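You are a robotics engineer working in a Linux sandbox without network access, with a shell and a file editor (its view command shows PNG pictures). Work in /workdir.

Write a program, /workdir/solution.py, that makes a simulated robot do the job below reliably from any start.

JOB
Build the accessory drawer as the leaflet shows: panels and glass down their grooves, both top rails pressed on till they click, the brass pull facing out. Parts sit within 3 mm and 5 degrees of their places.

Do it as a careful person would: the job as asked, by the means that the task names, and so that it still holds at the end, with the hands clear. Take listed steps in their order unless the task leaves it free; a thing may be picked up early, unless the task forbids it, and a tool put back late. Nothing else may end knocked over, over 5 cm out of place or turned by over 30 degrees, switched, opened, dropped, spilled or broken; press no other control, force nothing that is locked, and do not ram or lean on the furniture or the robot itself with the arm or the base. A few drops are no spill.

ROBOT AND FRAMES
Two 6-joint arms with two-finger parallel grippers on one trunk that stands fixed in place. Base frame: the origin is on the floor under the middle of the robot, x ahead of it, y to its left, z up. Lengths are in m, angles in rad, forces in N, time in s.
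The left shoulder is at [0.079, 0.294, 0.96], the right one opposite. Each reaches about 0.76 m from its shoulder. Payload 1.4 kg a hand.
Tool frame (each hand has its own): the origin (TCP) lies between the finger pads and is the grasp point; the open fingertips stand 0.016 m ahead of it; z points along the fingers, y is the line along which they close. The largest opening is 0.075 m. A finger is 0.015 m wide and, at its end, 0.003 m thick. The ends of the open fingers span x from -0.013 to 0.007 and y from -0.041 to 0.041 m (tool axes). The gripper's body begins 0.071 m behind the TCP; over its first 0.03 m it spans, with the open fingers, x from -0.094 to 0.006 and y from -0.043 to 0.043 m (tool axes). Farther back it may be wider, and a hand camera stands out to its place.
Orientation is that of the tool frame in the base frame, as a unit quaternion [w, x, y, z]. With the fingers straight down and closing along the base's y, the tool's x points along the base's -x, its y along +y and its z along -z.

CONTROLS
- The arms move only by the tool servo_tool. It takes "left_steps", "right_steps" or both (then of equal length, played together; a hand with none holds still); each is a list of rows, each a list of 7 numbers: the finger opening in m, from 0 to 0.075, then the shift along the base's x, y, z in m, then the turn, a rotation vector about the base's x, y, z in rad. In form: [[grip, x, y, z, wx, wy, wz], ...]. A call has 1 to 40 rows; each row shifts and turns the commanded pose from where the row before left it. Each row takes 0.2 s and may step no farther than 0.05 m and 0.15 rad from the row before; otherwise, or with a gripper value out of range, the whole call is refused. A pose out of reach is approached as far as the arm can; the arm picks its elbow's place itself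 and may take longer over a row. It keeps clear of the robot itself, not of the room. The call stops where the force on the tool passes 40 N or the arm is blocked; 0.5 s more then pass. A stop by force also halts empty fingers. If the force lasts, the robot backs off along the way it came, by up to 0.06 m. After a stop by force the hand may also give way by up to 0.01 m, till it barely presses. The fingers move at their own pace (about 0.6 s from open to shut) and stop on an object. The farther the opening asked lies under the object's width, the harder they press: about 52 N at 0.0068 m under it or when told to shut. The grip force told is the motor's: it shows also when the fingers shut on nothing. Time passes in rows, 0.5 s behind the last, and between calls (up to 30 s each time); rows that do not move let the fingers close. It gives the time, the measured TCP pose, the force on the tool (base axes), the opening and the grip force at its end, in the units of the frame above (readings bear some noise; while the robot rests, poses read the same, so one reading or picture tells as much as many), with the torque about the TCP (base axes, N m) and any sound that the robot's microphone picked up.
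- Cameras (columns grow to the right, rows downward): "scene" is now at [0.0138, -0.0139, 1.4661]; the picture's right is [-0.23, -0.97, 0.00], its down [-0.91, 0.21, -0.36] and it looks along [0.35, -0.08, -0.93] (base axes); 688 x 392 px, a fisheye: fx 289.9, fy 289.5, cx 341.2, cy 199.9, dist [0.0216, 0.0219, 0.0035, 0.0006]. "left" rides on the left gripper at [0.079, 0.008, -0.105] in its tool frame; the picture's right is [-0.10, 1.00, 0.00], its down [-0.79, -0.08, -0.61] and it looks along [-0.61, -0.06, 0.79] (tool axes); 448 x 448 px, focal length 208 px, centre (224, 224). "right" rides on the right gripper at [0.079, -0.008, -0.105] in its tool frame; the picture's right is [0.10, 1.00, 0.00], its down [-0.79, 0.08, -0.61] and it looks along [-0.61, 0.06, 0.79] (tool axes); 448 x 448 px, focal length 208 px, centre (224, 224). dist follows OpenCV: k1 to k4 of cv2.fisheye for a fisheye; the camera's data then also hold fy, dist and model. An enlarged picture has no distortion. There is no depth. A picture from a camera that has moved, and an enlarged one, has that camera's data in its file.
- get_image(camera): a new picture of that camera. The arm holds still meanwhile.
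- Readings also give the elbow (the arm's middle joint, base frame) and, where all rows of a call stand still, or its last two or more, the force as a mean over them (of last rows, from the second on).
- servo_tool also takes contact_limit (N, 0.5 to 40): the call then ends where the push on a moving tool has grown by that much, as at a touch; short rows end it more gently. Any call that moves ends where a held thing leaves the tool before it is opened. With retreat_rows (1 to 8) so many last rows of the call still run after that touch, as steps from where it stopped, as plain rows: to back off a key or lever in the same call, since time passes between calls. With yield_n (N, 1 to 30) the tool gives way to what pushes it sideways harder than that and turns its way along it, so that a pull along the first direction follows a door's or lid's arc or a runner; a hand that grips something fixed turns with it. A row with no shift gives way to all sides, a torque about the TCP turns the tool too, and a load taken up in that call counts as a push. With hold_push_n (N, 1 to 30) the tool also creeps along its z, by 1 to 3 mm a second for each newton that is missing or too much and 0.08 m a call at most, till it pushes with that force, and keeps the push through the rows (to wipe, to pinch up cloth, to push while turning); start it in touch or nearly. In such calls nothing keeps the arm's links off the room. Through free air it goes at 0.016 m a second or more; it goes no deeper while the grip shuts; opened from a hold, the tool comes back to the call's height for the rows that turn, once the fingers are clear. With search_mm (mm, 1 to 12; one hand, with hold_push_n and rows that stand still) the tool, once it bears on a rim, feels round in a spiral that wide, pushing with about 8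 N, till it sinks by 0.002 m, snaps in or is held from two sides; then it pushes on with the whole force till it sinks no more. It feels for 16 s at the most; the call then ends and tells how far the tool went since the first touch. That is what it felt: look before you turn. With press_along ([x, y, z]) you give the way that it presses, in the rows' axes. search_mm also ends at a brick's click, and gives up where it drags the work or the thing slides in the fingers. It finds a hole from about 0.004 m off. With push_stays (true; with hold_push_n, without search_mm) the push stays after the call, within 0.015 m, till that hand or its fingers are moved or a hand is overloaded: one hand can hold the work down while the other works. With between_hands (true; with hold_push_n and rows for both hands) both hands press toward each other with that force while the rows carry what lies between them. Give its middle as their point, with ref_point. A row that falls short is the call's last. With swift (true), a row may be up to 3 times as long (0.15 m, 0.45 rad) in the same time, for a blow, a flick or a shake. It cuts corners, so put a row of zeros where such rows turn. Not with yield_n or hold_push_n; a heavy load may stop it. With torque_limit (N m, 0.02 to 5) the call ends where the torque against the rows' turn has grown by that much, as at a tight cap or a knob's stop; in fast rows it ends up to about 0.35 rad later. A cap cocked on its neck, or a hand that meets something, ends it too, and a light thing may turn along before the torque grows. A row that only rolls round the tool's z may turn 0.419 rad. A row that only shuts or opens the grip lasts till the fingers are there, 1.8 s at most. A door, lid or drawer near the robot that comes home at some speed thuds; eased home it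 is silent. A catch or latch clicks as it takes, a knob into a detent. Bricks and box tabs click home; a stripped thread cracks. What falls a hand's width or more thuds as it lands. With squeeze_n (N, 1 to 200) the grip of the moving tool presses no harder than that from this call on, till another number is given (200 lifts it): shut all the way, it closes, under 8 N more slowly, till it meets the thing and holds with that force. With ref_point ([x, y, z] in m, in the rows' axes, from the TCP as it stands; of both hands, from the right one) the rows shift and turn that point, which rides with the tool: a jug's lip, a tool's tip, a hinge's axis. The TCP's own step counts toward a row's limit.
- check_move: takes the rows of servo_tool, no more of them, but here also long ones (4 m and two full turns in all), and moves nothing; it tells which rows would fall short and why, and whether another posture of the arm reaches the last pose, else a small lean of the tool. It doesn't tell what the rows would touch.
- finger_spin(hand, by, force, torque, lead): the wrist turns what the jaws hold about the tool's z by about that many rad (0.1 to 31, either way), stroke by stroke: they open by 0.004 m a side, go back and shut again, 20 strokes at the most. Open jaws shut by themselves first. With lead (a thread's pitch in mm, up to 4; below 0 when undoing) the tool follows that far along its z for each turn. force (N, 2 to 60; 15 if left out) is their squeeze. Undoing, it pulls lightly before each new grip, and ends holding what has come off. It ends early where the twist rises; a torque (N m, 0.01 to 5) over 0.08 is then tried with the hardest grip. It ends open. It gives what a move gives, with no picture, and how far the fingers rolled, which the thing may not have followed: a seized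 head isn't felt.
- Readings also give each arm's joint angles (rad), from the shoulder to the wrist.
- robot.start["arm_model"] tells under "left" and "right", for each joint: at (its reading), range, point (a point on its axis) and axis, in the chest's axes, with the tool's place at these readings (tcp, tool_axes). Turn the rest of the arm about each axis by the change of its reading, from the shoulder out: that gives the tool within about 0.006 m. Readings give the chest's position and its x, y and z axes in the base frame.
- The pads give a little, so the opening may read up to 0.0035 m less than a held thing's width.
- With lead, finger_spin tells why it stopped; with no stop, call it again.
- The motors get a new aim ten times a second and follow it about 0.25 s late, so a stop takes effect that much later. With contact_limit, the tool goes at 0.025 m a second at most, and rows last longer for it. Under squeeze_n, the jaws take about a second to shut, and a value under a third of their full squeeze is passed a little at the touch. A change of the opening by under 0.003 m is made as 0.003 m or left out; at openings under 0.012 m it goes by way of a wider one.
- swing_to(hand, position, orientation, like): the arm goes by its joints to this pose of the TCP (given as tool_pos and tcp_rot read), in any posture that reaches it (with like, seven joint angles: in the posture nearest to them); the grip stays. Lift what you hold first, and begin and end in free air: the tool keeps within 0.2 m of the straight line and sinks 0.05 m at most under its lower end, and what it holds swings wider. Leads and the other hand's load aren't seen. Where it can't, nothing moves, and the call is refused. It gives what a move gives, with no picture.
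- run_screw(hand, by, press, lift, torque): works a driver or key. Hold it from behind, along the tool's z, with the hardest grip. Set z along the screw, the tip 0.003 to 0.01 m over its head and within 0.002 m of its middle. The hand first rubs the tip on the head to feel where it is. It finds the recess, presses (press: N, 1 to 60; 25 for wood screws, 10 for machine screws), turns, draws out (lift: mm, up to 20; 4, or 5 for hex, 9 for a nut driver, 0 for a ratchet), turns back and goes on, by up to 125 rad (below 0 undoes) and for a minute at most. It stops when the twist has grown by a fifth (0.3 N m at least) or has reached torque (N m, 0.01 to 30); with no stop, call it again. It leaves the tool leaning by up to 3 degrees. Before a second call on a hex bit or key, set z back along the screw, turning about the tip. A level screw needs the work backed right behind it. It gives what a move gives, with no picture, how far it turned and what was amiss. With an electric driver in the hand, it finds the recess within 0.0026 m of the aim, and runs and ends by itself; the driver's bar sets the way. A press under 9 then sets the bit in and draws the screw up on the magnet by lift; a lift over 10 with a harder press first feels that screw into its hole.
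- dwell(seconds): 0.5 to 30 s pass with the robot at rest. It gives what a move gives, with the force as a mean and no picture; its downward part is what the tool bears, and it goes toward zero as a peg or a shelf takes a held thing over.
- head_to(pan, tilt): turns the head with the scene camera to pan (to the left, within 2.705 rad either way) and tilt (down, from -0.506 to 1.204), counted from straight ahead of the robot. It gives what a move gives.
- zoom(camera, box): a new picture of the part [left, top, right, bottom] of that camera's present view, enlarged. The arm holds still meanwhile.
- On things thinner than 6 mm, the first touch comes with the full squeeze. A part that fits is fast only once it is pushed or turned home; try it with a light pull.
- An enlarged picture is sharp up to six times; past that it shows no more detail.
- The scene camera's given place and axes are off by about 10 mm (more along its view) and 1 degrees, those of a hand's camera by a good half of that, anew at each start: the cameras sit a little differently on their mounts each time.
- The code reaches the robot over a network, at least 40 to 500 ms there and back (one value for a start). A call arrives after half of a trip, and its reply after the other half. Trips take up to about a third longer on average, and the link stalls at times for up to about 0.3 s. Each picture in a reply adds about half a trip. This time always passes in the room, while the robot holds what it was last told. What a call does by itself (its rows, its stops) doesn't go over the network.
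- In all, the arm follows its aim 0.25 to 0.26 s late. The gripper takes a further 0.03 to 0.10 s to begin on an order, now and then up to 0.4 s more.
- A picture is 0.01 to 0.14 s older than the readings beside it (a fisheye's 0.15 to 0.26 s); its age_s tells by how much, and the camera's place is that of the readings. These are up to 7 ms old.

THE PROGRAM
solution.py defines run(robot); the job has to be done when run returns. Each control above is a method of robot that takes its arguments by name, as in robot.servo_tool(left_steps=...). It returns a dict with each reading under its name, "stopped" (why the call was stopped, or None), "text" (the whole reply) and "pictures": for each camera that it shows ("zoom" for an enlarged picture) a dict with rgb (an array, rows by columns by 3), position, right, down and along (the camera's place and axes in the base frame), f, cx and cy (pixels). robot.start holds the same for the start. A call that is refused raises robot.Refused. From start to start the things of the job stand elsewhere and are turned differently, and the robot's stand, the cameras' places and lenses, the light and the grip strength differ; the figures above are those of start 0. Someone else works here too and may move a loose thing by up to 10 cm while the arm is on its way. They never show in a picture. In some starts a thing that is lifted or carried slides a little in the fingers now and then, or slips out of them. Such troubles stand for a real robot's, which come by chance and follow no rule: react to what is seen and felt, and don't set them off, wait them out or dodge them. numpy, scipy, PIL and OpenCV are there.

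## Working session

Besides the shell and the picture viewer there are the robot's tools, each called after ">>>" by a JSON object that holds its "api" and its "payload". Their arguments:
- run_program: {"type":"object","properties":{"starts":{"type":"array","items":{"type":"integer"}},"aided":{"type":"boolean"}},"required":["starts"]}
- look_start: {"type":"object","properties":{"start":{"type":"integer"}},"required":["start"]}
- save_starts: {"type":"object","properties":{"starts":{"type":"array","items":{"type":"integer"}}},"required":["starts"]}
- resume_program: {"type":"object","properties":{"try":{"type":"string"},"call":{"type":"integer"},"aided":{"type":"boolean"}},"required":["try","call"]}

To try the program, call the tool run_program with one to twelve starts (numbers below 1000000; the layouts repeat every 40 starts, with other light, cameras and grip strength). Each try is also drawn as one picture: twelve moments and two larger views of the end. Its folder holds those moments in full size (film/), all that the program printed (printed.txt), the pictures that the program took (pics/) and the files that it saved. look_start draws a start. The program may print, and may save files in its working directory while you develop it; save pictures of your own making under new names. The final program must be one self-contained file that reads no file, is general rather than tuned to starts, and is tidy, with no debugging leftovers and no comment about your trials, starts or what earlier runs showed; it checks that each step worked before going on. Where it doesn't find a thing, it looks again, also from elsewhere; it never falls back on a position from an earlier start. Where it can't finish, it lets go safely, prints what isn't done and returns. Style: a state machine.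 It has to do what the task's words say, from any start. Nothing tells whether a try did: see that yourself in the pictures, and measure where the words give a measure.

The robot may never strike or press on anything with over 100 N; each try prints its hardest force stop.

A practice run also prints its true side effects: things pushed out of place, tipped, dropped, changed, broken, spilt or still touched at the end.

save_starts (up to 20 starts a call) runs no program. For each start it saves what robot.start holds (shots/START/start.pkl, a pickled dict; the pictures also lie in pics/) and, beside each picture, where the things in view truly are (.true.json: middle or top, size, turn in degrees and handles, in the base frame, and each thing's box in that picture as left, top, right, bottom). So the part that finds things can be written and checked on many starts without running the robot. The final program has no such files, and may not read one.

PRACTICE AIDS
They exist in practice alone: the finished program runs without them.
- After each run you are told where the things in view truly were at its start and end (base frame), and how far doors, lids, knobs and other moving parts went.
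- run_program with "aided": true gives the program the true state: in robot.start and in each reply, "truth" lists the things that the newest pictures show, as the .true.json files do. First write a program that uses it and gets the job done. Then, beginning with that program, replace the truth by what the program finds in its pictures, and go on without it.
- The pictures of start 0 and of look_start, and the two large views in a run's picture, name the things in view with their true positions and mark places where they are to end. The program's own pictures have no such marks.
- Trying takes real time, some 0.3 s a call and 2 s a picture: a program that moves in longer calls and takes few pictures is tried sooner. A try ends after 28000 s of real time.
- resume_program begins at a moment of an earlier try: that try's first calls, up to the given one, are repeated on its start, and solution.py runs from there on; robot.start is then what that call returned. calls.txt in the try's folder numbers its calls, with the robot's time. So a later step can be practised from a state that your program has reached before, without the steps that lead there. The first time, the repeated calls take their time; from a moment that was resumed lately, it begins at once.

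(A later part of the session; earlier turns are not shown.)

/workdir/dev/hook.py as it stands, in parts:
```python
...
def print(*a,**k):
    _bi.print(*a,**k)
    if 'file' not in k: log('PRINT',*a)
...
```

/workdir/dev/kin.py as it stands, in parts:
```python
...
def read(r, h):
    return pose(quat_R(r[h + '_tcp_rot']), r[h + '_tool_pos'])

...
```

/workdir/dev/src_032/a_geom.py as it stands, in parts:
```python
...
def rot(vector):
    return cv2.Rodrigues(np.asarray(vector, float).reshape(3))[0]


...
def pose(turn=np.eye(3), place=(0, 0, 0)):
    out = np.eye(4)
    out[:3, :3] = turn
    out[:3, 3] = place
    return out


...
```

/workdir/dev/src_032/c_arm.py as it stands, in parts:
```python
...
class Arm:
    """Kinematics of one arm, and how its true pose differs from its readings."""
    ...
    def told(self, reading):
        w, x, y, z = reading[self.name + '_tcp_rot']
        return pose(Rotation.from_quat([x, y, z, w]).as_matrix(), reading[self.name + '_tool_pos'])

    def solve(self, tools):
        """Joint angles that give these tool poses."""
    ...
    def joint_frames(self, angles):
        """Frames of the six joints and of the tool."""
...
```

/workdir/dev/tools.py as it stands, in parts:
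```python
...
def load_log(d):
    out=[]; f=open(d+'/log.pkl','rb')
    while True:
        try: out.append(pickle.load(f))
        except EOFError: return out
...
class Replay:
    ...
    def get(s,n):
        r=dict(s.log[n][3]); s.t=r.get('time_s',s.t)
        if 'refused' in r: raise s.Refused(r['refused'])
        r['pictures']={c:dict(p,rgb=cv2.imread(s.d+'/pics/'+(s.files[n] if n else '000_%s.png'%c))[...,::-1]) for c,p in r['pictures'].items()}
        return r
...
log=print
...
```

```bash
cd /workdir && wc -l src/*.py && grep -n "elbow" src/*.py
```

```text
   350 src/a_geom.py
   390 src/b_vision.py
   201 src/c_arm.py
   509 src/d_world.py
   122 src/e_move.py
   428 src/f_plan.py
   365 src/g_job.py
  2365 total
src/c_arm.py:59:        elbow = np.arccos(np.clip((out ** 2 + up ** 2 - upper ** 2 - fore ** 2) / (2 * upper * fore), -1, 1))
src/c_arm.py:60:        shoulder = np.arctan2(out, up) - np.arctan2(fore * np.sin(elbow), upper + fore * np.cos(elbow))
src/c_arm.py:61:        return np.stack([heading, shoulder, elbow, pitch - shoulder - elbow,
src/c_arm.py:95:    def elbow_is_out(self, tool):
src/c_arm.py:96:        """Whether the elbow keeps away from the trunk at this tool pose."""
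src/f_plan.py:301:            if (all(arm.elbow_is_out(tool) for arm, tool in tools.items()) and clearance(points, world.obstacles(panel)) > 0.04
src/f_plan.py:410:            if strain < 3 and (abs(seen[:, :2]) < 0.9 * seen[:, 2:]).all() and arm.elbow_is_out(tool):
```

```bash
cd /workdir && cat src/e_move.py
```

```text
# ---------------------------------------------------------------- moving

class Trouble(Exception):
    """A step did not go as expected."""


class Mover:
    """Moves one arm at a time, to poses that are meant truly and not as read."""

    def __init__(self, world):
        self.world = world

    def send(self, arm, rows):
        for first in range(0, len(rows), 40):
            batch = rows[first:first + 40]
            reply = self.world.robot.servo_tool(**{arm.name + '_steps': batch})
            self.world.update(reply)
            for row in batch:
                arm.aim = pose(rot(row[4:]) @ arm.aim[:3, :3], arm.aim[:3, 3] + row[1:4])
            if reply['stopped']:
                arm.aim = arm.tool
                raise Trouble('the %s arm was stopped: %s' % (arm.name, reply['stopped']))

    def set_grip(self, arm, opening):
        arm.grip = min(opening, WIDEST)
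        self.send(arm, [[float(arm.grip), 0, 0, 0, 0, 0, 0]] * 2)

    def straight(self, arm, tool, speed=0.06):
        if (arm.tool - arm.aim)[2, 3] > 0.035 and tool[2, 3] < arm.hand.world[2, 3]:
            raise Trouble('the %s hand is held up' % arm.name)
        self.send(arm, rows_through([arm.tool, arm.tool_at(arm.within_reach(tool))], arm.grip, speed))

    def rise(self, arm, height, speed=0.06):
        self.straight(arm, raised(arm.hand.world, height), speed)

    def lift_clear(self, arm):
        """Raise the load straight out of whatever stands around it."""
        heights = np.arange(0.035, 0.12, 0.02)
        free = clearance(arm.load.hull + heights[:, None, None] * [0, 0, 1], self.world.obstacles(arm.hand))
        self.rise(arm, heights[np.minimum(free, 0.008).argmax()])

    def draw_in(self, arm):
        """Bring a load from the table's edge in over the board while it is still low."""
        board = self.world.board.world
        lacking = -0.09 - (inv(board) @ arm.load.world)[1, 3]
        for inward, aside in product(np.arange(min(lacking, 0.1), 0.025, -0.02), (0, 0.04, -0.04, 0.08, -0.08)):
            tools = np.array([shift(*board[:3, :2] @ [aside, inward] * share) @ arm.hand.world for share in np.linspace(0.2, 1, 9)])
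            if arm.strain(tools[-1]) < 6 and clearance(apply(tools, arm.laden_hull), self.world.obstacles(arm.hand)).min() > 0.012:
                return self.straight(arm, tools[-1])

    def let_go(self, arm, opening, along_fingers=False):
        """Open the fingers and draw them away."""
        self.relax(arm)
        if arm.load:
            arm.load.attach(None)
        arm.load = None
        self.set_grip(arm, opening)
        above = drawn_back(arm.hand.world, 0.055, along_fingers)
        self.straight(arm, above)
        if not near(above, arm.hand.world, 10, 12):
            self.straight(arm, above)
        arm.aim = arm.tool

    def relax(self, arm):
        """Take back what the soft arm was told beyond what it touches."""
        if not near(arm.aim, arm.tool, 1, 2):
            self.send(arm, rows_through([arm.aim, arm.tool], arm.grip, 0.06))

    def press(self, arm, force):
        """Push the load straight down with this force."""
        aim = arm.wound_up(arm.load.world[:3, 3], [0, 0, -force])
        self.send(arm, rows_through([arm.aim, aim], arm.grip, 0.03))

    def sweep(self, arm, stops):
        """Readings along a path that is straight in the joints between these stops."""
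        return [arm.tool_at(a + (b - a) * share) for a, b in chain(stops)
                for share in np.linspace(0, 1, int(abs(b - a).max() / 0.04) + 2)]

    def lifted(self, arm, angles, height):
        """Stops on the way straight up from these joint angles, until the tool is at this height."""
        tool = arm.tool_at(angles)
        rises = np.arange(height - tool[2, 3], 0, -0.04)[::-1]
        return [angles] + [arm.nearest_angles(raised(tool, rise)) for rise in rises]

    def route(self, arm, angles):
        """Rows that lead to these joint angles over whatever lies between, or None."""
        points = arm.laden_hull
        obstacles = self.world.obstacles(arm.hand) + self.world.other(arm).bodies
        best = (-np.inf, None)
        for height in BOARD_TOP + np.array([0, 0.08, 0.12, 0.15, 0.18, 0.21, 0.24, 0.28, 0.32]):
            path = self.sweep(arm, self.lifted(arm, arm.angles, height) + self.lifted(arm, angles, height)[::-1])
            truly = np.array([tool @ arm.correction(tool) for tool in path])
            spots = apply(truly, points)
            free = clearance(spots, obstacles)
            wanted = np.min([free[end] + 0.2 * norm((spots - spots[end])[..., :2]).max(1) for end in (0, -1)], 0)
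            spare = (free - np.minimum(wanted - 0.004, 0.025)).min()
            if spare > best[0] and free.min() > min(0.004, free[0], free[-1]) - 0.003:
                best = spare, path
            if best[0] >= 0:
                break
        return best[1] and rows_through([arm.tool] + best[1][1:], arm.grip, 0.15 if arm.load else 0.2)

    def can_travel(self, arm, tool):
        """Whether there is a way to this pose on which the robot does not meet itself."""
        rows = self.route(arm, arm.within_reach(tool))
        return rows and 'would meet' not in self.world.robot.check_move(**{arm.name + '_steps': rows[:40]})['text']

    def travel_to(self, arm, angles):
        rows = self.route(arm, angles)
        if not rows:
            raise Trouble('the %s arm has no free way' % arm.name)
        self.send(arm, rows)
        arm.aim = arm.tool

    def travel(self, arm, tool):
        self.travel_to(arm, arm.within_reach(tool))

    def park(self, arm):
        if not arm.parked:
            self.travel_to(arm, arm.rest_angles)
```

```bash
cd /workdir && cat src/c_arm.py && sed -n 380,428p src/f_plan.py
```

```text
# ---------------------------------------------------------------- arms

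class Arm:
    """Kinematics of one arm, and how its true pose differs from its readings."""
    JOINTS = [0, 1, 3, 4, 5, 6]
    STIFFNESS = np.array([80, 80, 80, 10, 10, 10])
    DRIFT = spread(0.7, 2.0)

    def __init__(self, name, start):
        self.name = name
        self.side = 1 if name == 'left' else -1
        self.measure_links(start['arm_model'][name], np.array(start['chest position']))
        self.hand = Body(palm_shape())
        self.fingers = [Body(finger_shape(s), self.hand) for s in (1, -1)]
        self.lens = start['pictures'][name]
        self.camera = Body(Shape([block(-12, 12, -12, 12, -26, -2)], coarse=12), self.hand)
        self.camera.expect(inv(self.told(start)) @ told_pose(self.lens), spread(0.5, [4, 4, 8]))
        sizes = zip(self.lengths / MM, (45, 38, 40), (45, 38, 90))
        self.links = [Body(Shape([block(-back, half, -half, half, -30, length + 35)], coarse=40))
                      for length, half, back in sizes]
        self.bodies = [self.hand, self.camera] + self.fingers + self.links
        self.error = np.zeros(24)
        self.error_cov = np.diag(np.r_[(np.array([0.5, 0.6, 0.6, 1.5, 1.5, 2.0]) * DEG) ** 2,
                                       np.diag(spread([0.2, 0.2, 0.8], [7, 7, 1.5])), np.diag(spread(1.5, 3)), np.diag(self.DRIFT)])
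        self.angles = self.solve(self.told(start))
        self.load = None
        self.grip = WIDEST
        self.update(start)
        self.aim = self.tool

    def measure_links(self, model, chest):
        points, axes = np.array(model['point']) + chest, np.array(model['axis'])
        tool = pose(np.array(model['tool_axes']).T, model['tcp'] + chest)
        wrist = points[6] + axes[6] * ((points[5] - points[6]) @ axes[6])
        self.base = np.r_[points[0, :2], points[1, 2]]
        self.shoulder = norm(points[1, :2] - points[0, :2])
        self.lengths = norm(np.diff([points[1], points[3], points[4], wrist], axis=0))
        self.wrist = apply(inv(tool), wrist[None])[0]
        angles = self.solve(tool)
        signs = np.sign((axes[self.JOINTS] * self.jacobian(angles)[:3].T).sum(1))
        room = (np.array(model['range']) - np.array(model['at'])[:, None])[self.JOINTS]
        self.limits = np.sort(angles[:, None] + signs[:, None] * room, 1)
        self.limits[2, 0] = 0.3

    def told(self, reading):
        w, x, y, z = reading[self.name + '_tcp_rot']
        return pose(Rotation.from_quat([x, y, z, w]).as_matrix(), reading[self.name + '_tool_pos'])

    def solve(self, tools):
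        """Joint angles that give these tool poses."""
        turn = tools[..., :3, :3]
        x, y, z = np.moveaxis(tools[..., :3, 3] + turn @ self.wrist - self.base, -1, 0)
        heading = np.arctan2(y, x)
        c, s = np.cos(heading), np.sin(heading)
        across = c[..., None] * turn[..., 1, :] - s[..., None] * turn[..., 0, :]
        pitch = np.arctan2(c * turn[..., 0, 2] + s * turn[..., 1, 2], turn[..., 2, 2]) % (2 * np.pi)
        upper, fore, last = self.lengths
        out, up = np.hypot(x, y) - self.shoulder - last * np.sin(pitch), z - last * np.cos(pitch)
        elbow = np.arccos(np.clip((out ** 2 + up ** 2 - upper ** 2 - fore ** 2) / (2 * upper * fore), -1, 1))
        shoulder = np.arctan2(out, up) - np.arctan2(fore * np.sin(elbow), upper + fore * np.cos(elbow))
        return np.stack([heading, shoulder, elbow, pitch - shoulder - elbow,
                         -np.arcsin(np.clip(across[..., 2], -1, 1)), np.arctan2(across[..., 0], across[..., 1])], -1)

    def joint_frames(self, angles):
        """Frames of the six joints and of the tool."""
        steps = [pose(rot_z(angles[0]), self.base), pose(rot_y(angles[1]), (self.shoulder, 0, 0)),
                 pose(rot_y(angles[2]), (0, 0, self.lengths[0])), pose(rot_y(angles[3]), (0, 0, self.lengths[1])),
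                 pose(rot_x(angles[4]), (0, 0, self.lengths[2])), pose(rot_z(angles[5])), shift(*-self.wrist)]
        frames = steps[:1]
        for step in steps[1:]:
            frames.append(frames[-1] @ step)
        return np.array(frames)

    def jacobian(self, angles):
        """Turn and shift of the tool, in base axes, for each joint."""
        frames = self.joint_frames(angles)
        axes = frames[range(6), :3, [2, 1, 1, 1, 0, 2]]
        return np.vstack([axes.T, np.cross(axes, frames[6, :3, 3] - frames[:6, :3, 3]).T])

    def wound_up(self, point, force):
        """The command under which the soft joints exert this force on a point that does not give way."""
        wrench = np.r_[np.cross(point - self.hand.world[:3, 3], force), force]
        angles = self.angles + wrench @ self.jacobian(self.angles) / self.STIFFNESS
        return self.tool_at(angles.clip(*(self.limits + [0.02, -0.02]).T))

    def room(self, angles):
        """How far the joints are from their ends."""
        return np.minimum(angles - self.limits[:, 0], self.limits[:, 1] - angles).min(-1)

    def strain(self, tools):
        """A cost that grows as these tool poses near the end of the arm's reach."""
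        room = self.room(self.solve(tools))
        return np.where(room > 0.06, (np.maximum(0.4 - room, 0) / 0.12) ** 2, np.inf)

    def elbow_is_out(self, tool):
        """Whether the elbow keeps away from the trunk at this tool pose."""
        x, y, _ = self.joint_frames(self.solve(tool))[2, :3, 3]
        return x > 0.08 or abs(y) > 0.22

    def within_reach(self, tool):
        """Joint angles for the reading that brings the hand truly nearest to this pose."""
        return self.nearest_angles(self.reading_for(tool))

    def nearest_angles(self, tool):
        """Joint angles for this reading, or for the nearest that the joints allow."""
        angles, bounds = self.solve(tool), (self.limits + [0.02, -0.02]).T
        if self.room(angles) > 0.02:
            return angles
        return least_squares(lambda tried: to_twist(inv(tool) @ self.tool_at(tried)) * np.repeat([0.15, 1], 3),
                             np.clip(angles, *bounds), bounds=bounds, method='dogbox', max_nfev=8).x

    def tool_at(self, angles):
        return self.joint_frames(angles)[-1]

    def error_map(self, tool):
        """How joint, base, tool and passing errors displace the tool, in its own axes."""
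        return np.hstack([twist_map(pose(tool[:3, :3])) @ self.jacobian(self.solve(tool)),
                          twist_map(shift(-0.4, 0, -BOARD_TOP) @ tool), np.eye(6), np.eye(6)])

    def correction(self, tool):
        return from_twist(self.error_map(tool) @ self.error)

    def reading_for(self, tool):
        """The reading at which the hand truly is at this pose."""
        return tool @ inv(self.correction(tool @ inv(self.correction(tool))))

    def update(self, reading):
        self.tool = self.told(reading)
        self.opening = reading[self.name + '_opening']
        before, self.angles = self.angles, self.solve(self.tool)
        kept = np.r_[np.ones(18), np.full(6, np.exp(-norm(self.angles - before) / 0.5))]
        self.error = self.error * kept
        self.error_cov = self.error_cov * np.outer(kept, kept)
        self.error_cov[18:, 18:] += self.DRIFT * (1.001 - kept[-1] ** 2)
        for finger, s in zip(self.fingers, (1, -1)):
            finger.local = shift(y=s * self.opening / 2)
        for link, frame in zip(self.links, self.joint_frames(self.angles)[1:]):
            link.local = frame
        self.predict()

    def predict(self):
        effect = self.error_map(self.tool)
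        self.hand.expect(self.tool @ self.correction(self.tool), effect @ self.error_cov @ effect.T)

    def loosen(self, cov):
        self.error_cov[18:, 18:] += cov
        self.predict()

    def learn(self):
        """Take the hand's fitted pose into the error model."""
        hand, effect = self.hand, self.error_map(self.tool)
        self.error_cov[18:, 18:] += hand.prior_cov - effect @ self.error_cov @ effect.T
        gain = self.error_cov @ effect.T @ inv(hand.prior_cov)
        self.error = self.error + gain @ (to_twist(inv(self.tool) @ hand.local) - to_twist(inv(self.tool) @ hand.prior))
        self.error_cov = self.error_cov + gain @ (hand.cov - hand.prior_cov) @ gain.T
        self.error_cov = (self.error_cov + self.error_cov.T) / 2
        self.loosen(0.02 * self.DRIFT)

    def hull(self, opening):
        """Points on the gripper, in the tool's frame."""
        return np.vstack([f.shape.hull + [0, s * opening / 2, 0] for f, s in zip(self.fingers, (1, -1))]
                         + [self.hand.shape.hull, apply(self.camera.local, self.camera.shape.hull)])

    @property
    def laden_hull(self):
        points = self.hull(max(self.opening, self.grip))
        return np.vstack([points, apply(self.load.local, self.load.shape.hull)]) if self.load else points

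    def posed(self, angles):
        """The arm's bodies as they would stand at these joint angles."""
        frames = self.joint_frames(angles)
        hand = Body(self.hand.shape, None, frames[-1])
        return ([hand] + [Body(body.shape, hand, body.local) for body in [self.camera] + self.fingers]
                + [Body(link.shape, None, frame) for link, frame in zip(self.links, frames[1:])])

    @property
    def rest_angles(self):
        return np.array([1.25 * self.side, -0.35, 1.85, 1.2, 0.0, 0.0])

    @property
    def parked(self):
        return norm(self.angles - self.rest_angles) < 0.2


def rows_through(frames, grip, speed):
    """Servo rows that lead through the poses, starting, sinking and ending gently."""
    frames = np.array(frames)
    turns, shifts = Rotation.from_matrix(frames[:, :3, :3]), np.diff(frames[:, :3, 3], axis=0)
    steps = np.max([norm(shifts), (turns[1:] * turns[:-1].inv()).magnitude() / 3, -shifts[:, 2] * speed / 0.08], 0)
    marks = np.r_[0, np.cumsum(steps + 1e-9)]
    count = int(marks[-1] / (0.2 * speed)) + (4 if marks[-1] > 0.1 * speed else 2)
    pace = np.minimum(np.minimum(np.arange(count) + 1, count - np.arange(count)), 3)
    rows, last = [], frames[0]
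    for at in np.interp(np.cumsum(pace) / pace.sum() * marks[-1], marks, np.arange(len(marks))):
        k = min(int(at), len(frames) - 2)
        frame = between(frames[k], frames[k + 1], at - k)
        rows.append([float(v) for v in (grip, *(frame - last)[:3, 3], *rotvec(frame[:3, :3] @ last[:3, :3].T))])
        last = frame
    return rows


        seat = world.free_seats(part)[efforts.argmin()]
        options = [self.to_seat(part, seat @ part.TURNS)]
        if options[0][0] > self.EXTRA_MOVE and not isinstance(part, Panel):
            options.append(self.to_board(part, [seat], drawer))
        if options[0][0] > (4 * self.EXTRA_MOVE if part.fallen else self.HOPELESS) and isinstance(part, Panel):
            options += self.pick_up(part)
        return min(options, key=lambda option: option[0])[1] or self.make_room(part)

    def lookouts(self, transfer):
        """Poses from which the free hand sees the part's ends meet their guides, the best first."""
        world, worker, part = self.world, transfer.arm, transfer.thing
        arm, head = world.other(worker), world.head.world[:3, 3]
        frames = [transfer.over_goal(height) for height in (transfer.entry, 0, transfer.entry + 0.05)]
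        busy = [worker.posed(worker.within_reach(frame @ transfer.hold)) for frame in frames]
        ends = apply(frames[0], part.ends)
        around = np.vstack([block(-15, 15, -15, 15, -35, 25) * MM + end for end in ends])

        def sight(eye, bodies):
            rays = (ends - eye) / norm(ends - eye)[:, None]
            seen = ~ray_hits(eye, ends, np.concatenate([body.planes for body in bodies]), 1.0, -0.008)
            return seen[:, None, None] * (np.eye(3) - rays[:, :, None] * rays[:, None])

        options = []
        for heading, dip, distance, aside, roll in product(range(0, 360, 15), (12, 22, 32, 42, 52),
                                                           (0.25, 0.3, 0.37, 0.45, 0.55), (0, 20, -20), (0, 60, -60)):
            way = tool_turn(heading * DEG, (90 - dip) * DEG)[:, 2]
            turn = rot(roll * DEG * way) @ tool_turn((heading + aside) * DEG, (75 - dip) * DEG)
            eye = ends.mean(0) - distance * way
            tool = pose(turn, eye - turn @ arm.camera.local[:3, 3])
            strain, seen = arm.strain(tool), apply(inv(tool @ arm.camera.local), ends)
            if strain < 3 and (abs(seen[:, :2]) < 0.9 * seen[:, 2:]).all() and arm.elbow_is_out(tool):
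                bodies = arm.posed(arm.solve(tool))
                sights = sight(head, busy[0] + bodies) + sight(eye, busy[0] + bodies[2:4]) * 0.5 / distance + 0.05 * np.eye(3)
                broadside = abs(frames[0][:2, 1] @ rot_z(heading * DEG)[:2, 0])
                blur = np.sqrt(np.trace(inv(sights), axis1=1, axis2=2)).sum()
                awkward = 0.1 * strain + (distance < 0.3) + 0.5 * bool(aside) + bool(roll)
                behind_arm = ray_hits(eye, around, np.concatenate([link.planes for link in bodies[4:6]])).mean()
                used = sum(near(tool, other, 30, 90) for other in transfer.lookouts)
                end_on = np.interp(broadside, (0, 0.4, 0.8, 1), (4, 0.6, 0, 0.3))
                options.append((blur + end_on + awkward + 15 * behind_arm + 3 * used, tool, bodies))
        others = sum(busy, worker.bodies) + [Body(part.shape, None, frame) for frame in frames] + world.obstacles()
        cramped = []
        for _, tool, bodies in sorted(options, key=lambda option: option[0]):
            free = clearance(np.vstack([body.hull for body in bodies[:4] + bodies[5:]]), others)
            if free > 0.045:
                yield tool
            elif free > 0.03:
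                cramped.append(tool)
        yield from cramped
```

```bash
cd /workdir && cat src/g_job.py
```

```text
# ---------------------------------------------------------------- the state machine

class Job:
    """Each state is a method that returns the next state, or None at the end."""
    STEADY = spread(0.4, 0.8)
    ARRIVED = spread(0.8, 3)
    PATIENCE = 8

    def __init__(self, robot):
        self.robot = robot
        self.world = World(robot)
        self.mover = Mover(self.world)
        self.planner = Planner(self.world)
        self.task = self.watcher = self.offset = self.allowance = None
        self.troubles = self.misses = 0
        self.head_angles = cycle([(0, 1.06), (-0.15, 1.0), (0.1, 1.1)])

    def run(self):
        state = self.wake
        while state is not None:
            try:
                state = state()
            except (Trouble, self.robot.Refused) as trouble:
                print('%s: %s' % (state.__name__, trouble))
                self.troubles += 1
                state = self.recover if self.troubles < 2 * self.PATIENCE else None
        left = [part.name for part in self.world.to_do]
        print('Not done: %s.' % ', '.join(left) if left else 'The drawer is built.')

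    # looking and deciding

    def wake(self):
        for arm in self.world.arms:
            calibrated = self.world.calibrate_hand(arm)
            self.mover.park(arm)
            if not calibrated:
                self.world.calibrate_hand(arm)
        return self.survey

    def survey(self):
        for pan, tilt in islice(self.head_angles, 3):
            self.world.update(self.robot.head_to(pan=pan, tilt=tilt))
            if self.world.survey():
                return self.look_round
        print('The work board and the drawer floor were not found.')
        return None

    def look_round(self):
        for arm in sorted(self.world.arms, key=lambda arm: arm is not self.watcher):
            self.mover.park(arm)
        self.task = None
        if self.troubles >= self.PATIENCE or not self.world.to_do:
            return None
        if not self.world.refresh():
            self.troubles += 1
            return self.survey
        return self.plan if self.world.to_do[0].found else self.search

    def search(self):
        """Look over the table with the hands' cameras for a part that the head does not see."""
        world, part = self.world, self.world.to_do[0]
        for arm in world.arms:
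            for y, heading in ((0.5, 30), (0.25, 0), (0.0, -30)):
                turn = tool_turn(arm.side * heading * DEG + 0.5 * np.sin(2 * self.troubles), -10 * DEG)
                self.mover.travel(arm, pose(turn, (0.47, arm.side * y, BOARD_TOP + 0.17)))
                views = world.hand_views(arm)
                world.observe(views, world.marks())
                if world.find_part(part, views, arm):
                    return self.plan
            self.mover.park(arm)
        raise Trouble('the %s is not to be seen' % part.name)

    def plan(self):
        self.task = self.planner.next_transfer()
        if self.task is None:
            raise Trouble('no hand can bring the %s to its place' % self.world.to_do[0].name)
        return self.approach

    # taking hold

    def approach(self):
        task, arm, thing = self.task, self.task.arm, self.task.thing
        if not task.giver:
            self.mover.park(self.world.other(arm))
        arm.grip = task.opening
        self.mover.travel(arm, task.over_thing(thing.DEPTH + 0.04))
        if self.world.examine(arm, thing) < 0.45:
            raise Trouble('the %s is not where it was seen' % thing.name)
        if task.giver or near(task.origin, thing.world, 4 if thing.fallen else 8 + 4 * min(self.troubles, 2), 12):
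            self.mover.straight(arm, task.over_thing(thing.DEPTH + 0.04))
            return self.straddle if task.opening == WIDEST else self.descend
        self.troubles += 0.5
        return self.plan

    def descend(self):
        task, arm, thing = self.task, self.task.arm, self.task.thing
        for height in (thing.DEPTH + 0.012, 0.001, 0, 0):
            self.mover.straight(arm, task.over_thing(height))
            if self.world.glance(arm, thing, thing.doubt / 16) < 0.35 and height > thing.DEPTH:
                raise Trouble('the %s has moved' % thing.name)
            if near(task.over_thing(0), arm.hand.world, 3, (1 if height else 2.5) + 120 * thing.DEPTH):
                return self.grasp
        if not near(task.over_thing(0), arm.hand.world, 5, 6.5):
            raise Trouble('the fingers do not get round the %s' % thing.name)
        self.mover.relax(arm)
        return self.grasp

    def straddle(self):
        """Bring the fingers down over a lying panel, which they barely span."""
        task, arm, panel = self.task, self.task.arm, self.task.thing
        lined_up, tips = False, np.array([[0, 0, 0.016]])
        clear = (abs(apply(task.take, tips)[0, 1]) + panel.shape.half[1] + 0.007) / abs(task.take[1, 2])
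        for _ in range(12):
            self.mover.straight(arm, task.over_thing(-2.5 * MM if lined_up else clear), 0.04)
            if self.world.glance(arm, panel, panel.doubt / 16) < 0.35:
                raise Trouble('the %s has moved' % panel.name)
            offset = inv(task.over_thing(0)) @ arm.hand.world
            _, aside, deeper = (apply(offset, tips) - tips)[0]
            if deeper > -0.7 * MM and abs(aside) < 2.5 * MM:
                return self.grasp
            if lined_up and abs(aside) > 2 * MM:
                self.mover.relax(arm)
            lined_up = abs(aside) < (2 if lined_up else 0.8) * MM and offset[1, 1] > np.cos(3 * DEG)
        raise Trouble('the fingers do not get round the %s' % panel.name)

    def push(self):
        task = self.task
        self.mover.straight(task.arm, task.over_goal(0) @ inv(task.origin) @ task.thing.world @ task.hold, 0.03)
        task.thing.local = task.over_goal(0)
        return self.release

    def grasp(self):
        task, arm, thing = self.task, self.task.arm, self.task.thing
        if isinstance(task, Push):
            return self.push
        self.mover.set_grip(arm, 0)
        if not task.gripped:
            raise Trouble('the fingers did not shut squarely on the %s' % thing.name)
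        if thing is self.world.drawer:
            return self.drag
        begun = task.entered
        slip = to_twist(inv(arm.hand.world) @ task.over_thing(0)) * [0, 1, 0, 1, 0, 1]
        thing.parent, thing.local, arm.load = arm.hand, from_twist(slip) @ inv(task.hold), thing
        if task.giver:
            task.giver.arm.load = None
            self.mover.let_go(task.giver.arm, task.giver.opening, along_fingers=True)
            self.mover.park(task.giver.arm)
        return self.watch if begun else self.lift

    def offer(self):
        """Hold a panel out to the other hand, which is to take it with a better grasp."""
        arm = self.task.arm
        for tool, task in islice(self.planner.handovers(self.task), 6 * self.task.setbacks, 60, 2):
            if self.mover.can_travel(arm, tool):
                self.mover.travel(arm, tool)
                self.mover.straight(arm, tool)
                self.check_load()
                self.task = task
                return self.approach
        raise Trouble('the %s cannot be handed over' % self.task.thing.name)

    def drag(self):
        """Slide the drawer along its path, correcting each step by where it has got to."""
        world, arm, drawer = self.world, self.task.arm, self.world.drawer
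        for step, frame in enumerate(world.board.world @ np.r_[self.task.goal[1:], self.task.goal[-1:]]):
            before = arm.hand.world
            self.mover.straight(arm, frame @ inv(drawer.world) @ before, 0.04)
            turn = yaw_of(arm.hand.world @ inv(before))
            drawer.local = flat_pose(*arm.hand.world[:2, 3], turn) @ inv(flat_pose(*before[:2, 3], 0)) @ drawer.local
            lost = step % 2 and world.best_pose(drawer, [drawer.local], drawer.DOUBT, [world.close_view(drawer.box)]) < 0.45
            if lost or not near(arm.aim, arm.tool, 25, 70):
                raise Trouble('the drawer does not follow the hand')
        return self.release

    def check_load(self):
        part_shows, marks_show = self.world.see_load(self.task.arm)
        if not self.task.gripped or part_shows < 0.3:
            raise Trouble('the %s does not show in the hand' % self.task.thing.name)
        if marks_show < 0.45:
            raise Trouble('the drawer is not where it was seen')

    def lift(self):
        self.mover.lift_clear(self.task.arm)
        self.check_load()
        self.mover.draw_in(self.task.arm)
        return self.carry

    # setting down

    def move_over_goal(self, height, aside=(0, 0)):
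        self.mover.straight(self.task.arm, self.task.over_goal(height) @ shift(*aside) @ inv(self.task.thing.local), 0.04)

    def measure(self, doubt=None):
        """Find how far the part's ends are from the goal."""
        task, part = self.task, self.task.thing
        if self.world.compare(task, self.watcher, doubt) < 0.55:
            self.world.locate(self.watcher)
            if self.world.compare(task, self.watcher, self.ARRIVED) < 0.45:
                raise Trouble('the %s or its place is not where it should be' % part.name)
        self.offset = part.offset_from(task.over_goal(0))

    def carry(self):
        task = self.task
        if not task.base:
            return self.offer
        self.mover.travel(task.arm, task.over_goal(task.entry + 0.032) @ inv(task.thing.local))
        self.check_load()
        return self.watch if task.entry else self.lay_down

    def lay_down(self):
        for height in (0.008, 0.0):
            self.move_over_goal(height)
        return self.release

    def watch(self):
        """Bring the free hand's camera to where it sees the part go in."""
        self.watcher, free = self.task.arm, self.world.other(self.task.arm)
        free.grip = WIDEST
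        for tool in self.planner.lookouts(self.task):
            if self.mover.can_travel(free, tool):
                self.watcher = free
                self.task.lookouts.append(tool)
                self.mover.travel(free, tool)
                self.world.locate(free)
                break
        self.world.clicks = self.misses = 0
        self.allowance = np.zeros(2)
        return self.tell_way_round if isinstance(self.task.thing, Pull) else self.align

    def tell_way_round(self):
        task, part = self.task, self.task.thing
        self.measure(self.ARRIVED)
        believed = part.local
        self.world.confirm(part, [task.arm, self.watcher])
        if near(believed, part.local, 90, 10):
            return self.align
        task.origin = task.origin @ HALF_TURN
        self.troubles += 1
        return self.put_back

    def align(self):
        task, part = self.task, self.task.thing
        for attempt in range(12):
            self.measure(self.STEADY if attempt else self.ARRIVED)
            gaps = self.offset[:, 2] - task.entry
            if task.entered:
                return self.lower
            roll = to_twist(inv(task.over_goal(0)) @ part.world)[0]
            sideways = abs(self.offset[:, :2] - self.allowance) / part.PLAY
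            error = max(sideways.max(), np.ptp(gaps) / (1.5 * MM), abs(roll) / DEG)
            if error < 1 + attempt / 8 and gaps.max() < 0.008:
                return self.enter
            self.move_over_goal(task.entry + (0.0045 if error < 4 else 0.009), self.allowance)
        raise Trouble('the %s cannot be held over its place' % part.name)

    def enter(self):
        """Go down into the guides; after a miss, allow for the way in which the part strayed."""
        task = self.task
        for _ in range(3):
            self.mover.rise(task.arm, task.entry - task.thing.MOUTH - 0.005 - self.offset[:, 2].mean(), 0.03)
            self.measure(2 * self.STEADY)
            if task.entered:
                return self.lower
            if self.offset[:, 2].max() > task.entry - 0.0012:
                break
        self.misses += 1
        if self.misses > 4:
            raise Trouble('the %s does not go in' % task.thing.name)
        self.allowance = (self.allowance - 0.7 * self.offset[:, :2].mean(0)).clip(-1.5 * MM, 1.5 * MM)
        self.mover.relax(task.arm)
        self.mover.rise(task.arm, task.entry + 0.008 - self.offset[:, 2].min())
        return self.align

    def lower(self):
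        clicks = self.task.thing.CLICKS
        for enough in (0.0012, 0.0012, 0.0018):
            if self.offset[:, 2].max() < (0.003 if clicks else enough):
                break
            self.mover.rise(self.task.arm, -self.offset[:, 2].mean() - 0.004, 0.04)
            self.measure()
        if not self.task.entered:
            raise Trouble('the %s has left its guides' % self.task.thing.name)
        return self.press if clicks else self.release

    def press(self):
        """Press harder and harder until it clicks, or until the arm can do no more."""
        with suppress(Trouble):
            for force in range(10, 31, 4):
                if not self.world.clicks:
                    self.mover.press(self.task.arm, force)
        self.mover.relax(self.task.arm)
        return self.release

    def release(self):
        self.mover.let_go(self.task.arm, self.task.opening)
        if self.task.base is self.world.drawer:
            return self.check
        self.troubles += 0.5
        return self.look_round

    def check(self):
        """A part that is right down is held in place by its guides."""
        part = self.task.thing
        self.measure()
        if not self.task.entered or abs(self.offset[:, 2]).max() > 2 * MM:
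            raise Trouble('the %s does not sit in its place' % part.name)
        if isinstance(part, Pull) and not self.world.confirm(part, [self.task.arm, self.watcher]):
            raise Trouble('the %s sits askew or the wrong way round' % part.name)
        if part.CLICKS and not self.world.clicks and self.offset[:, 2].mean() > 0.7 * MM:
            raise Trouble('the %s has not clicked home' % part.name)
        part.parent, part.local, part.done = self.world.drawer, self.task.goal, True
        self.troubles = 0
        return self.look_round

    # when something went wrong

    def recover(self):
        task = self.task
        if task and task.giver and task.giver.arm.load:
            self.task = task.giver
            self.mover.let_go(task.arm, task.opening, along_fingers=True)
            return self.recover
        if task and task.arm.load:
            task.setbacks += 1
            self.mover.set_grip(task.arm, 0)
            if task.arm.opening > task.width / 4 and task.setbacks < 7:
                return {5: self.put_back if task.base else self.put_down, 6: self.put_down}.get(task.setbacks, self.regain)
        if task and task not in task.thing.failures:
            task.thing.failures.append(task)
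        if task and (task.arm.load or not task.arm.parked):
            opening = max(task.opening, task.arm.opening + 0.01 * (task.arm.grip == 0))
            self.mover.let_go(task.arm, opening, task.along_fingers and not task.arm.load)
        return self.look_round

    def regain(self):
        """With the part still in the hand: get clear, look again, and go on or take it back."""
        task, arm = self.task, self.task.arm
        self.mover.park(self.world.other(arm))
        self.mover.relax(arm)
        if clearance(arm.load.hull, self.world.obstacles(arm.hand)) < 0.015:
            self.mover.lift_clear(arm)
        self.world.follow_drawer(self.world.overview())
        self.check_load()
        if task.base and (task.setbacks > 2 or np.isinf(arm.strain(task.over_goal(task.entry) @ inv(arm.load.local)))):
            task.turn_back(self.world.board)
        return self.carry

    def put_back(self):
        """Set the part down where it came from."""
        task = self.task
        task.turn_back(self.world.board)
        self.mover.park(self.world.other(task.arm))
        self.mover.travel(task.arm, task.over_goal(0.04) @ inv(task.thing.local))
        return self.lay_down

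    def put_down(self):
        """With no way back, lower the part onto whatever is under it."""
        arm, drops = self.task.arm, np.arange(0, 0.4, 0.002)
        free = clearance(apply(arm.hand.world, arm.laden_hull) - drops[:, None, None] * [0, 0, 1], self.world.obstacles(arm.hand))
        self.mover.rise(arm, -drops[(free < 0).argmax()], 0.04)
        return self.release


def run(robot):
    Job(robot).run()
```

```bash
cd /workdir && ls runs | tail -40 && cat dev/tools.py | head -60 && cat dev/calls.py && cat dev/mk && df -h . | tail -1
```

```text
027_start66
027_start9
028_start67
028_start68
028_start69
028_start70
028_start71
028_start72
028_start73
028_start74
028_start75
028_start76
028_start77
028_start78
029_start74
029_start79
029_start80
029_start81
029_start82
029_start83
029_start84
029_start85
029_start86
029_start87
029_start88
029_start89
030_start80
031_start80
032_start100
032_start81
032_start90
032_start91
032_start92
032_start93
032_start94
032_start95
032_start96
032_start97
032_start98
032_start99
import glob,pickle,json,time,sys,os
import numpy as np,cv2
os.system("rm -f /tmp/a.png")
np.set_printoptions(precision=3,suppress=True,linewidth=170)
for f in sorted(glob.glob('/workdir/src/*.py')): exec(compile(open(f).read(),f,'exec'))
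def overlay(view,bodies,scenery=None,k=1,step=5):
    im=np.asarray(view.lens['rgb'])[...,::-1].copy()
    if k!=1: im=cv2.resize(im,None,fx=k,fy=k,interpolation=cv2.INTER_CUBIC)
    cols=[(0,0,255),(0,200,0),(255,0,255),(255,100,0),(0,140,255),(200,200,0)]
    for i,b in enumerate(bodies):
        if not len(b.shape.points): continue
        p,px,n=view.edge_points(b,scenery or bodies,step/k,5000)
        for u,v in (px+.5)*k-.5: cv2.circle(im,(int(round(u*4)),int(round(v*4))),3,cols[i%6],-1,cv2.LINE_AA,2)
    return im
def mont(ims,cols,size=None,out='/tmp/a.png'):
    size=size or ims[0].shape[1]
    ims=[cv2.resize(i,(size,int(i.shape[0]*size/i.shape[1])),interpolation=cv2.INTER_AREA if i.shape[1]>size else cv2.INTER_CUBIC) for i in ims]
    h=max(i.shape[0] for i in ims); rows=(len(ims)+cols-1)//cols
    W=np.zeros((rows*h,cols*size,3),np.uint8)
    for k,i in enumerate(ims): W[k//cols*h:k//cols*h+i.shape[0],k%cols*size:(k%cols+1)*size]=i
    cv2.imwrite(out,W)
def label(im,t):
    cv2.putText(im,str(t),(4,16),cv2.FONT_HERSHEY_SIMPLEX,0.55,(0,0,0),3); cv2.putText(im,str(t),(4,16),cv2.FONT_HERSHEY_SIMPLEX,0.55,(0,255,255),1); return im
def show(T):
    e=Rotation.from_matrix(T[:3,:3]).as_euler('ZYX',degrees=True)
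    return '(%.1f %.1f %.1f | y%.1f p%.1f r%.1f)'%(*T[:3,3]*1000,*e)
def tw(T):
    t=to_twist(T); return '[%.2f %.2f %.2f deg %.1f %.1f %.1f mm]'%(*t[:3]/DEG,*t[3:]/MM)
def sd(c):
    t=np.sqrt(np.diag(c)); return '<%.2f %.2f %.2f deg %.2f %.2f %.2f mm>'%(*t[:3]/DEG,*t[3:]/MM)
def load_log(d):
    out=[]; f=open(d+'/log.pkl','rb')
    while True:
        try: out.append(pickle.load(f))
        except EOFError: return out
class EndOfLog(BaseException): pass
class Replay:
    class Refused(Exception): pass
    def __init__(s,d):
        s.d=d; s.log=load_log(d); s.n=0; s.t=0
        fs=sorted((f for f in os.listdir(d+'/pics') if f.endswith('png') and not f.startswith('000')),key=lambda f:int(f.split('_')[0]))
        s.files=dict(zip([e[0] for e in s.log[1:] if e[3].get('pictures')],fs)); s.start=s.get(0)
    def get(s,n):
        r=dict(s.log[n][3]); s.t=r.get('time_s',s.t)
        if 'refused' in r: raise s.Refused(r['refused'])
        r['pictures']={c:dict(p,rgb=cv2.imread(s.d+'/pics/'+(s.files[n] if n else '000_%s.png'%c))[...,::-1]) for c,p in r['pictures'].items()}
        return r
    def __getattr__(s,name):
        def call(**a):
            s.n+=1
            if s.n>=len(s.log) or s.log[s.n][1]!=name: raise EndOfLog((s.n,name))
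            return s.get(s.n)
        return call
def true_things(s):
    T={}
    for c in ('scene','left','right'):
        for t in json.load(open(f'/workdir/shots/{s%40}/pics/000_{c}.true.json'))['things']:
            if 'size' in t: T[(t['name'],tuple(t['centre']))]=t
    return list(T.values())
log=print
# usage: calls.py rundir first last -> servo calls and replies in brief
exec(open('/workdir/dev/tools.py').read())
for n,name,a,r in load_log(sys.argv[1])[int(sys.argv[2]):int(sys.argv[3])+1]:
    if name!='servo_tool': continue
    h='left' if 'left_steps' in a else 'right'; rows=np.array(a[h+'_steps'])
    extra=[l for l in r['text'].split('\n') if not l.startswith(('left_','right_','chest','head','time_s'))]
    print(n,h[0],len(rows),(rows[:,1:4].sum(0)/MM).round(1),'->',np.array(r[h+'_tool_pos'])*1000,'F',r[h+'_contact_force'],'o',r[h+'_opening'],np.array(r[h+'_joint angles']).round(2),' '.join(extra)[:160])
#!/bin/sh
cd /workdir; cat src/*.py dev/rec.py dev/hook.py $@ > solution.py; python3 -m pyflakes solution.py 2>/dev/null; python3 -c "import runpy; runpy.run_path('solution.py')"
/dev/vda        252G   21G   61G  26% /
```

```bash
cd /workdir && export OMP_NUM_THREADS=1 && cat > dev/elbows.py <<'E'
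exec(open('/workdir/dev/tools.py').read())
pts=[];stops=[]
for d in sorted(glob.glob('runs/02[3-9]_*')+glob.glob('runs/03*')):
    if not os.path.exists(d+'/log.pkl'): continue
    L=load_log(d); st=L[0][3]
    if 'arm_model' not in st or 'left' not in st.get('pictures',{}): continue
    arms={h:Arm(h,st) for h in ('left','right')}
    last=st
    for n,name,a,r in L[1:]:
        if name=='servo_tool' and 'left_tool_pos' in r:
            h='left' if 'left_steps' in a else 'right'; arm=arms[h]; T=arm.told(last)
            rows=a[h+'_steps']
            if len(rows)>8:
                E=[]
                for row in rows:
                    T=pose(rot(row[4:])@T[:3,:3],T[:3,3]+row[1:4]); q=arm.solve(T)
                    e=arm.joint_frames(q)[2,:3,3]; E.append((e[0],abs(e[1]),e[2]))
                E=np.array(E)
                if r['stopped']: stops.append((d,n,r['stopped'],r[h+'_elbow']))
                else: pts.append(E)
        if 'left_tool_pos' in r: last=r
P=np.vstack(pts); np.save('/tmp/elb.npy',P)
for s in stops: print(s)
for x in np.arange(-0.2,0.2,0.02):
    m=(P[:,0]>=x)&(P[:,0]<x+0.02)
    if m.any(): print('%.2f n=%d miny %.3f p5 %.3f'%(x,m.sum(),P[m,1].min(),np.percentile(P[m,1],5)))
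E
python3 dev/elbows.py
```

```text
('runs/023_start2', 132, "stopped in row 9 (right hand): the arm was blocked (arm near the robot's body); the commanded pose is now the measured one", [-0.0711, -0.1908, 1.143])
('runs/024_start35', 73, 'stopped in row 6 (right hand): the held thing left the tool; the commanded pose is now the measured one', [0.15, -0.291, 1.215])
('runs/024_start60', 146, 'stopped in row 4 (right hand): the held thing left the tool; the commanded pose is now the measured one', [0.1979, -0.118, 1.1211])
('runs/024_start64', 467, 'stopped in row 6 (left hand): the held thing left the tool; the commanded pose is now the measured one', [0.1739, 0.273, 1.206])
('runs/024_start66', 89, 'stopped in row 5 (right hand): the held thing left the tool; the commanded pose is now the measured one', [0.2041, -0.123, 1.1221])
('runs/025_start12', 48, 'stopped in row 8 (right hand): the force on the tool passed its limit at 44 N (the readings are from after the stop); the commanded pose is now the measured one', [0.146, -0.3288, 1.2138])
('runs/025_start12', 62, 'stopped in row 8 (right hand): the force on the tool passed its limit at 43 N (the readings are from after the stop); the commanded pose is now the measured one', [0.1459, -0.329, 1.2141])
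('runs/025_start12', 76, 'stopped in row 8 (right hand): the force on the tool passed its limit at 43 N (the readings are from after the stop); the commanded pose is now the measured one', [0.1461, -0.3289, 1.214])
('runs/025_start12', 124, 'stopped in row 8 (right hand): the force on the tool passed its limit at 73 N (the readings are from after the stop); the commanded pose is now the measured one', [0.1538, -0.332, 1.2119])
('runs/025_start12', 138, 'stopped in row 3 (right hand): the force on the tool passed its limit at 40 N (the readings are from after the stop); the commanded pose is now the measured one', [0.1929, -0.367, 1.1901])
('runs/025_start12', 151, 'stopped in row 11 (right hand): the force on the tool passed its limit at 40 N (the readings are from after the stop); the commanded pose is now the measured one', [0.1908, -0.367, 1.191])
('runs/025_start12', 202, 'stopped in row 8 (right hand): the force on the tool passed its limit at 61 N (the readings are from after the stop); the commanded pose is now the measured one', [0.157, -0.332, 1.211])
('runs/025_start12', 216, 'stopped in row 6 (right hand): the force on the tool passed its limit at 42 N (the readings are from after the stop); the commanded pose is now the measured one', [0.1949, -0.3689, 1.189])
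('runs/025_start12', 229, 'stopped in row 11 (right hand): the force on the tool passed its limit at 41 N (the readings are from after the stop); the commanded pose is now the measured one', [0.1929, -0.3681, 1.19])
('runs/025_start9', 99, 'stopped in row 4 (right hand): the held thing left the tool; the commanded pose is now the measured one', [0.2049, -0.105, 1.101])
('runs/027_start60', 343, 'stopped in row 8 (right hand): the force on the tool passed its limit at 42 N (the readings are from after the stop); the commanded pose is now the measured one', [0.284, -0.2919, 1.127])
('runs/029_start74', 201, 'stopped in row 4 (left hand): the held thing left the tool; the commanded pose is now the measured one', [0.205, 0.2402, 1.1859])
('runs/029_start85', 147, 'stopped in row 4 (left hand): the held thing left the tool; the commanded pose is now the measured one', [0.2091, 0.2572, 1.187])
('runs/032_start81', 238, 'stopped in row 5 (left hand): the held thing left the tool; the commanded pose is now the measured one', [0.2052, 0.2811, 1.1922])
('runs/032_start90', 317, "stopped in row 12 (right hand): the arm was blocked (arm near the robot's body); the commanded pose is now the measured one", [-0.113, -0.2289, 1.124])
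('runs/032_start95', 310, 'stopped in row 7 (left hand): the held thing left the tool; the commanded pose is now the measured one', [0.212, 0.28, 1.188])
-0.16 n=3 miny 0.252 p5 0.252
-0.14 n=32 miny 0.233 p5 0.239
-0.12 n=88 miny 0.223 p5 0.248
-0.10 n=116 miny 0.209 p5 0.232
-0.08 n=200 miny 0.191 p5 0.224
-0.06 n=341 miny 0.190 p5 0.219
-0.04 n=526 miny 0.155 p5 0.216
-0.02 n=872 miny 0.142 p5 0.216
-0.00 n=1465 miny 0.131 p5 0.224
0.02 n=11611 miny 0.127 p5 0.233
0.04 n=7199 miny 0.119 p5 0.265
0.06 n=4831 miny 0.115 p5 0.294
0.08 n=4172 miny 0.165 p5 0.275
0.10 n=3883 miny 0.071 p5 0.247
0.12 n=4092 miny 0.077 p5 0.125
0.14 n=3993 miny 0.074 p5 0.126
0.16 n=4144 miny 0.065 p5 0.124
0.18 n=4530 miny 0.075 p5 0.136
```

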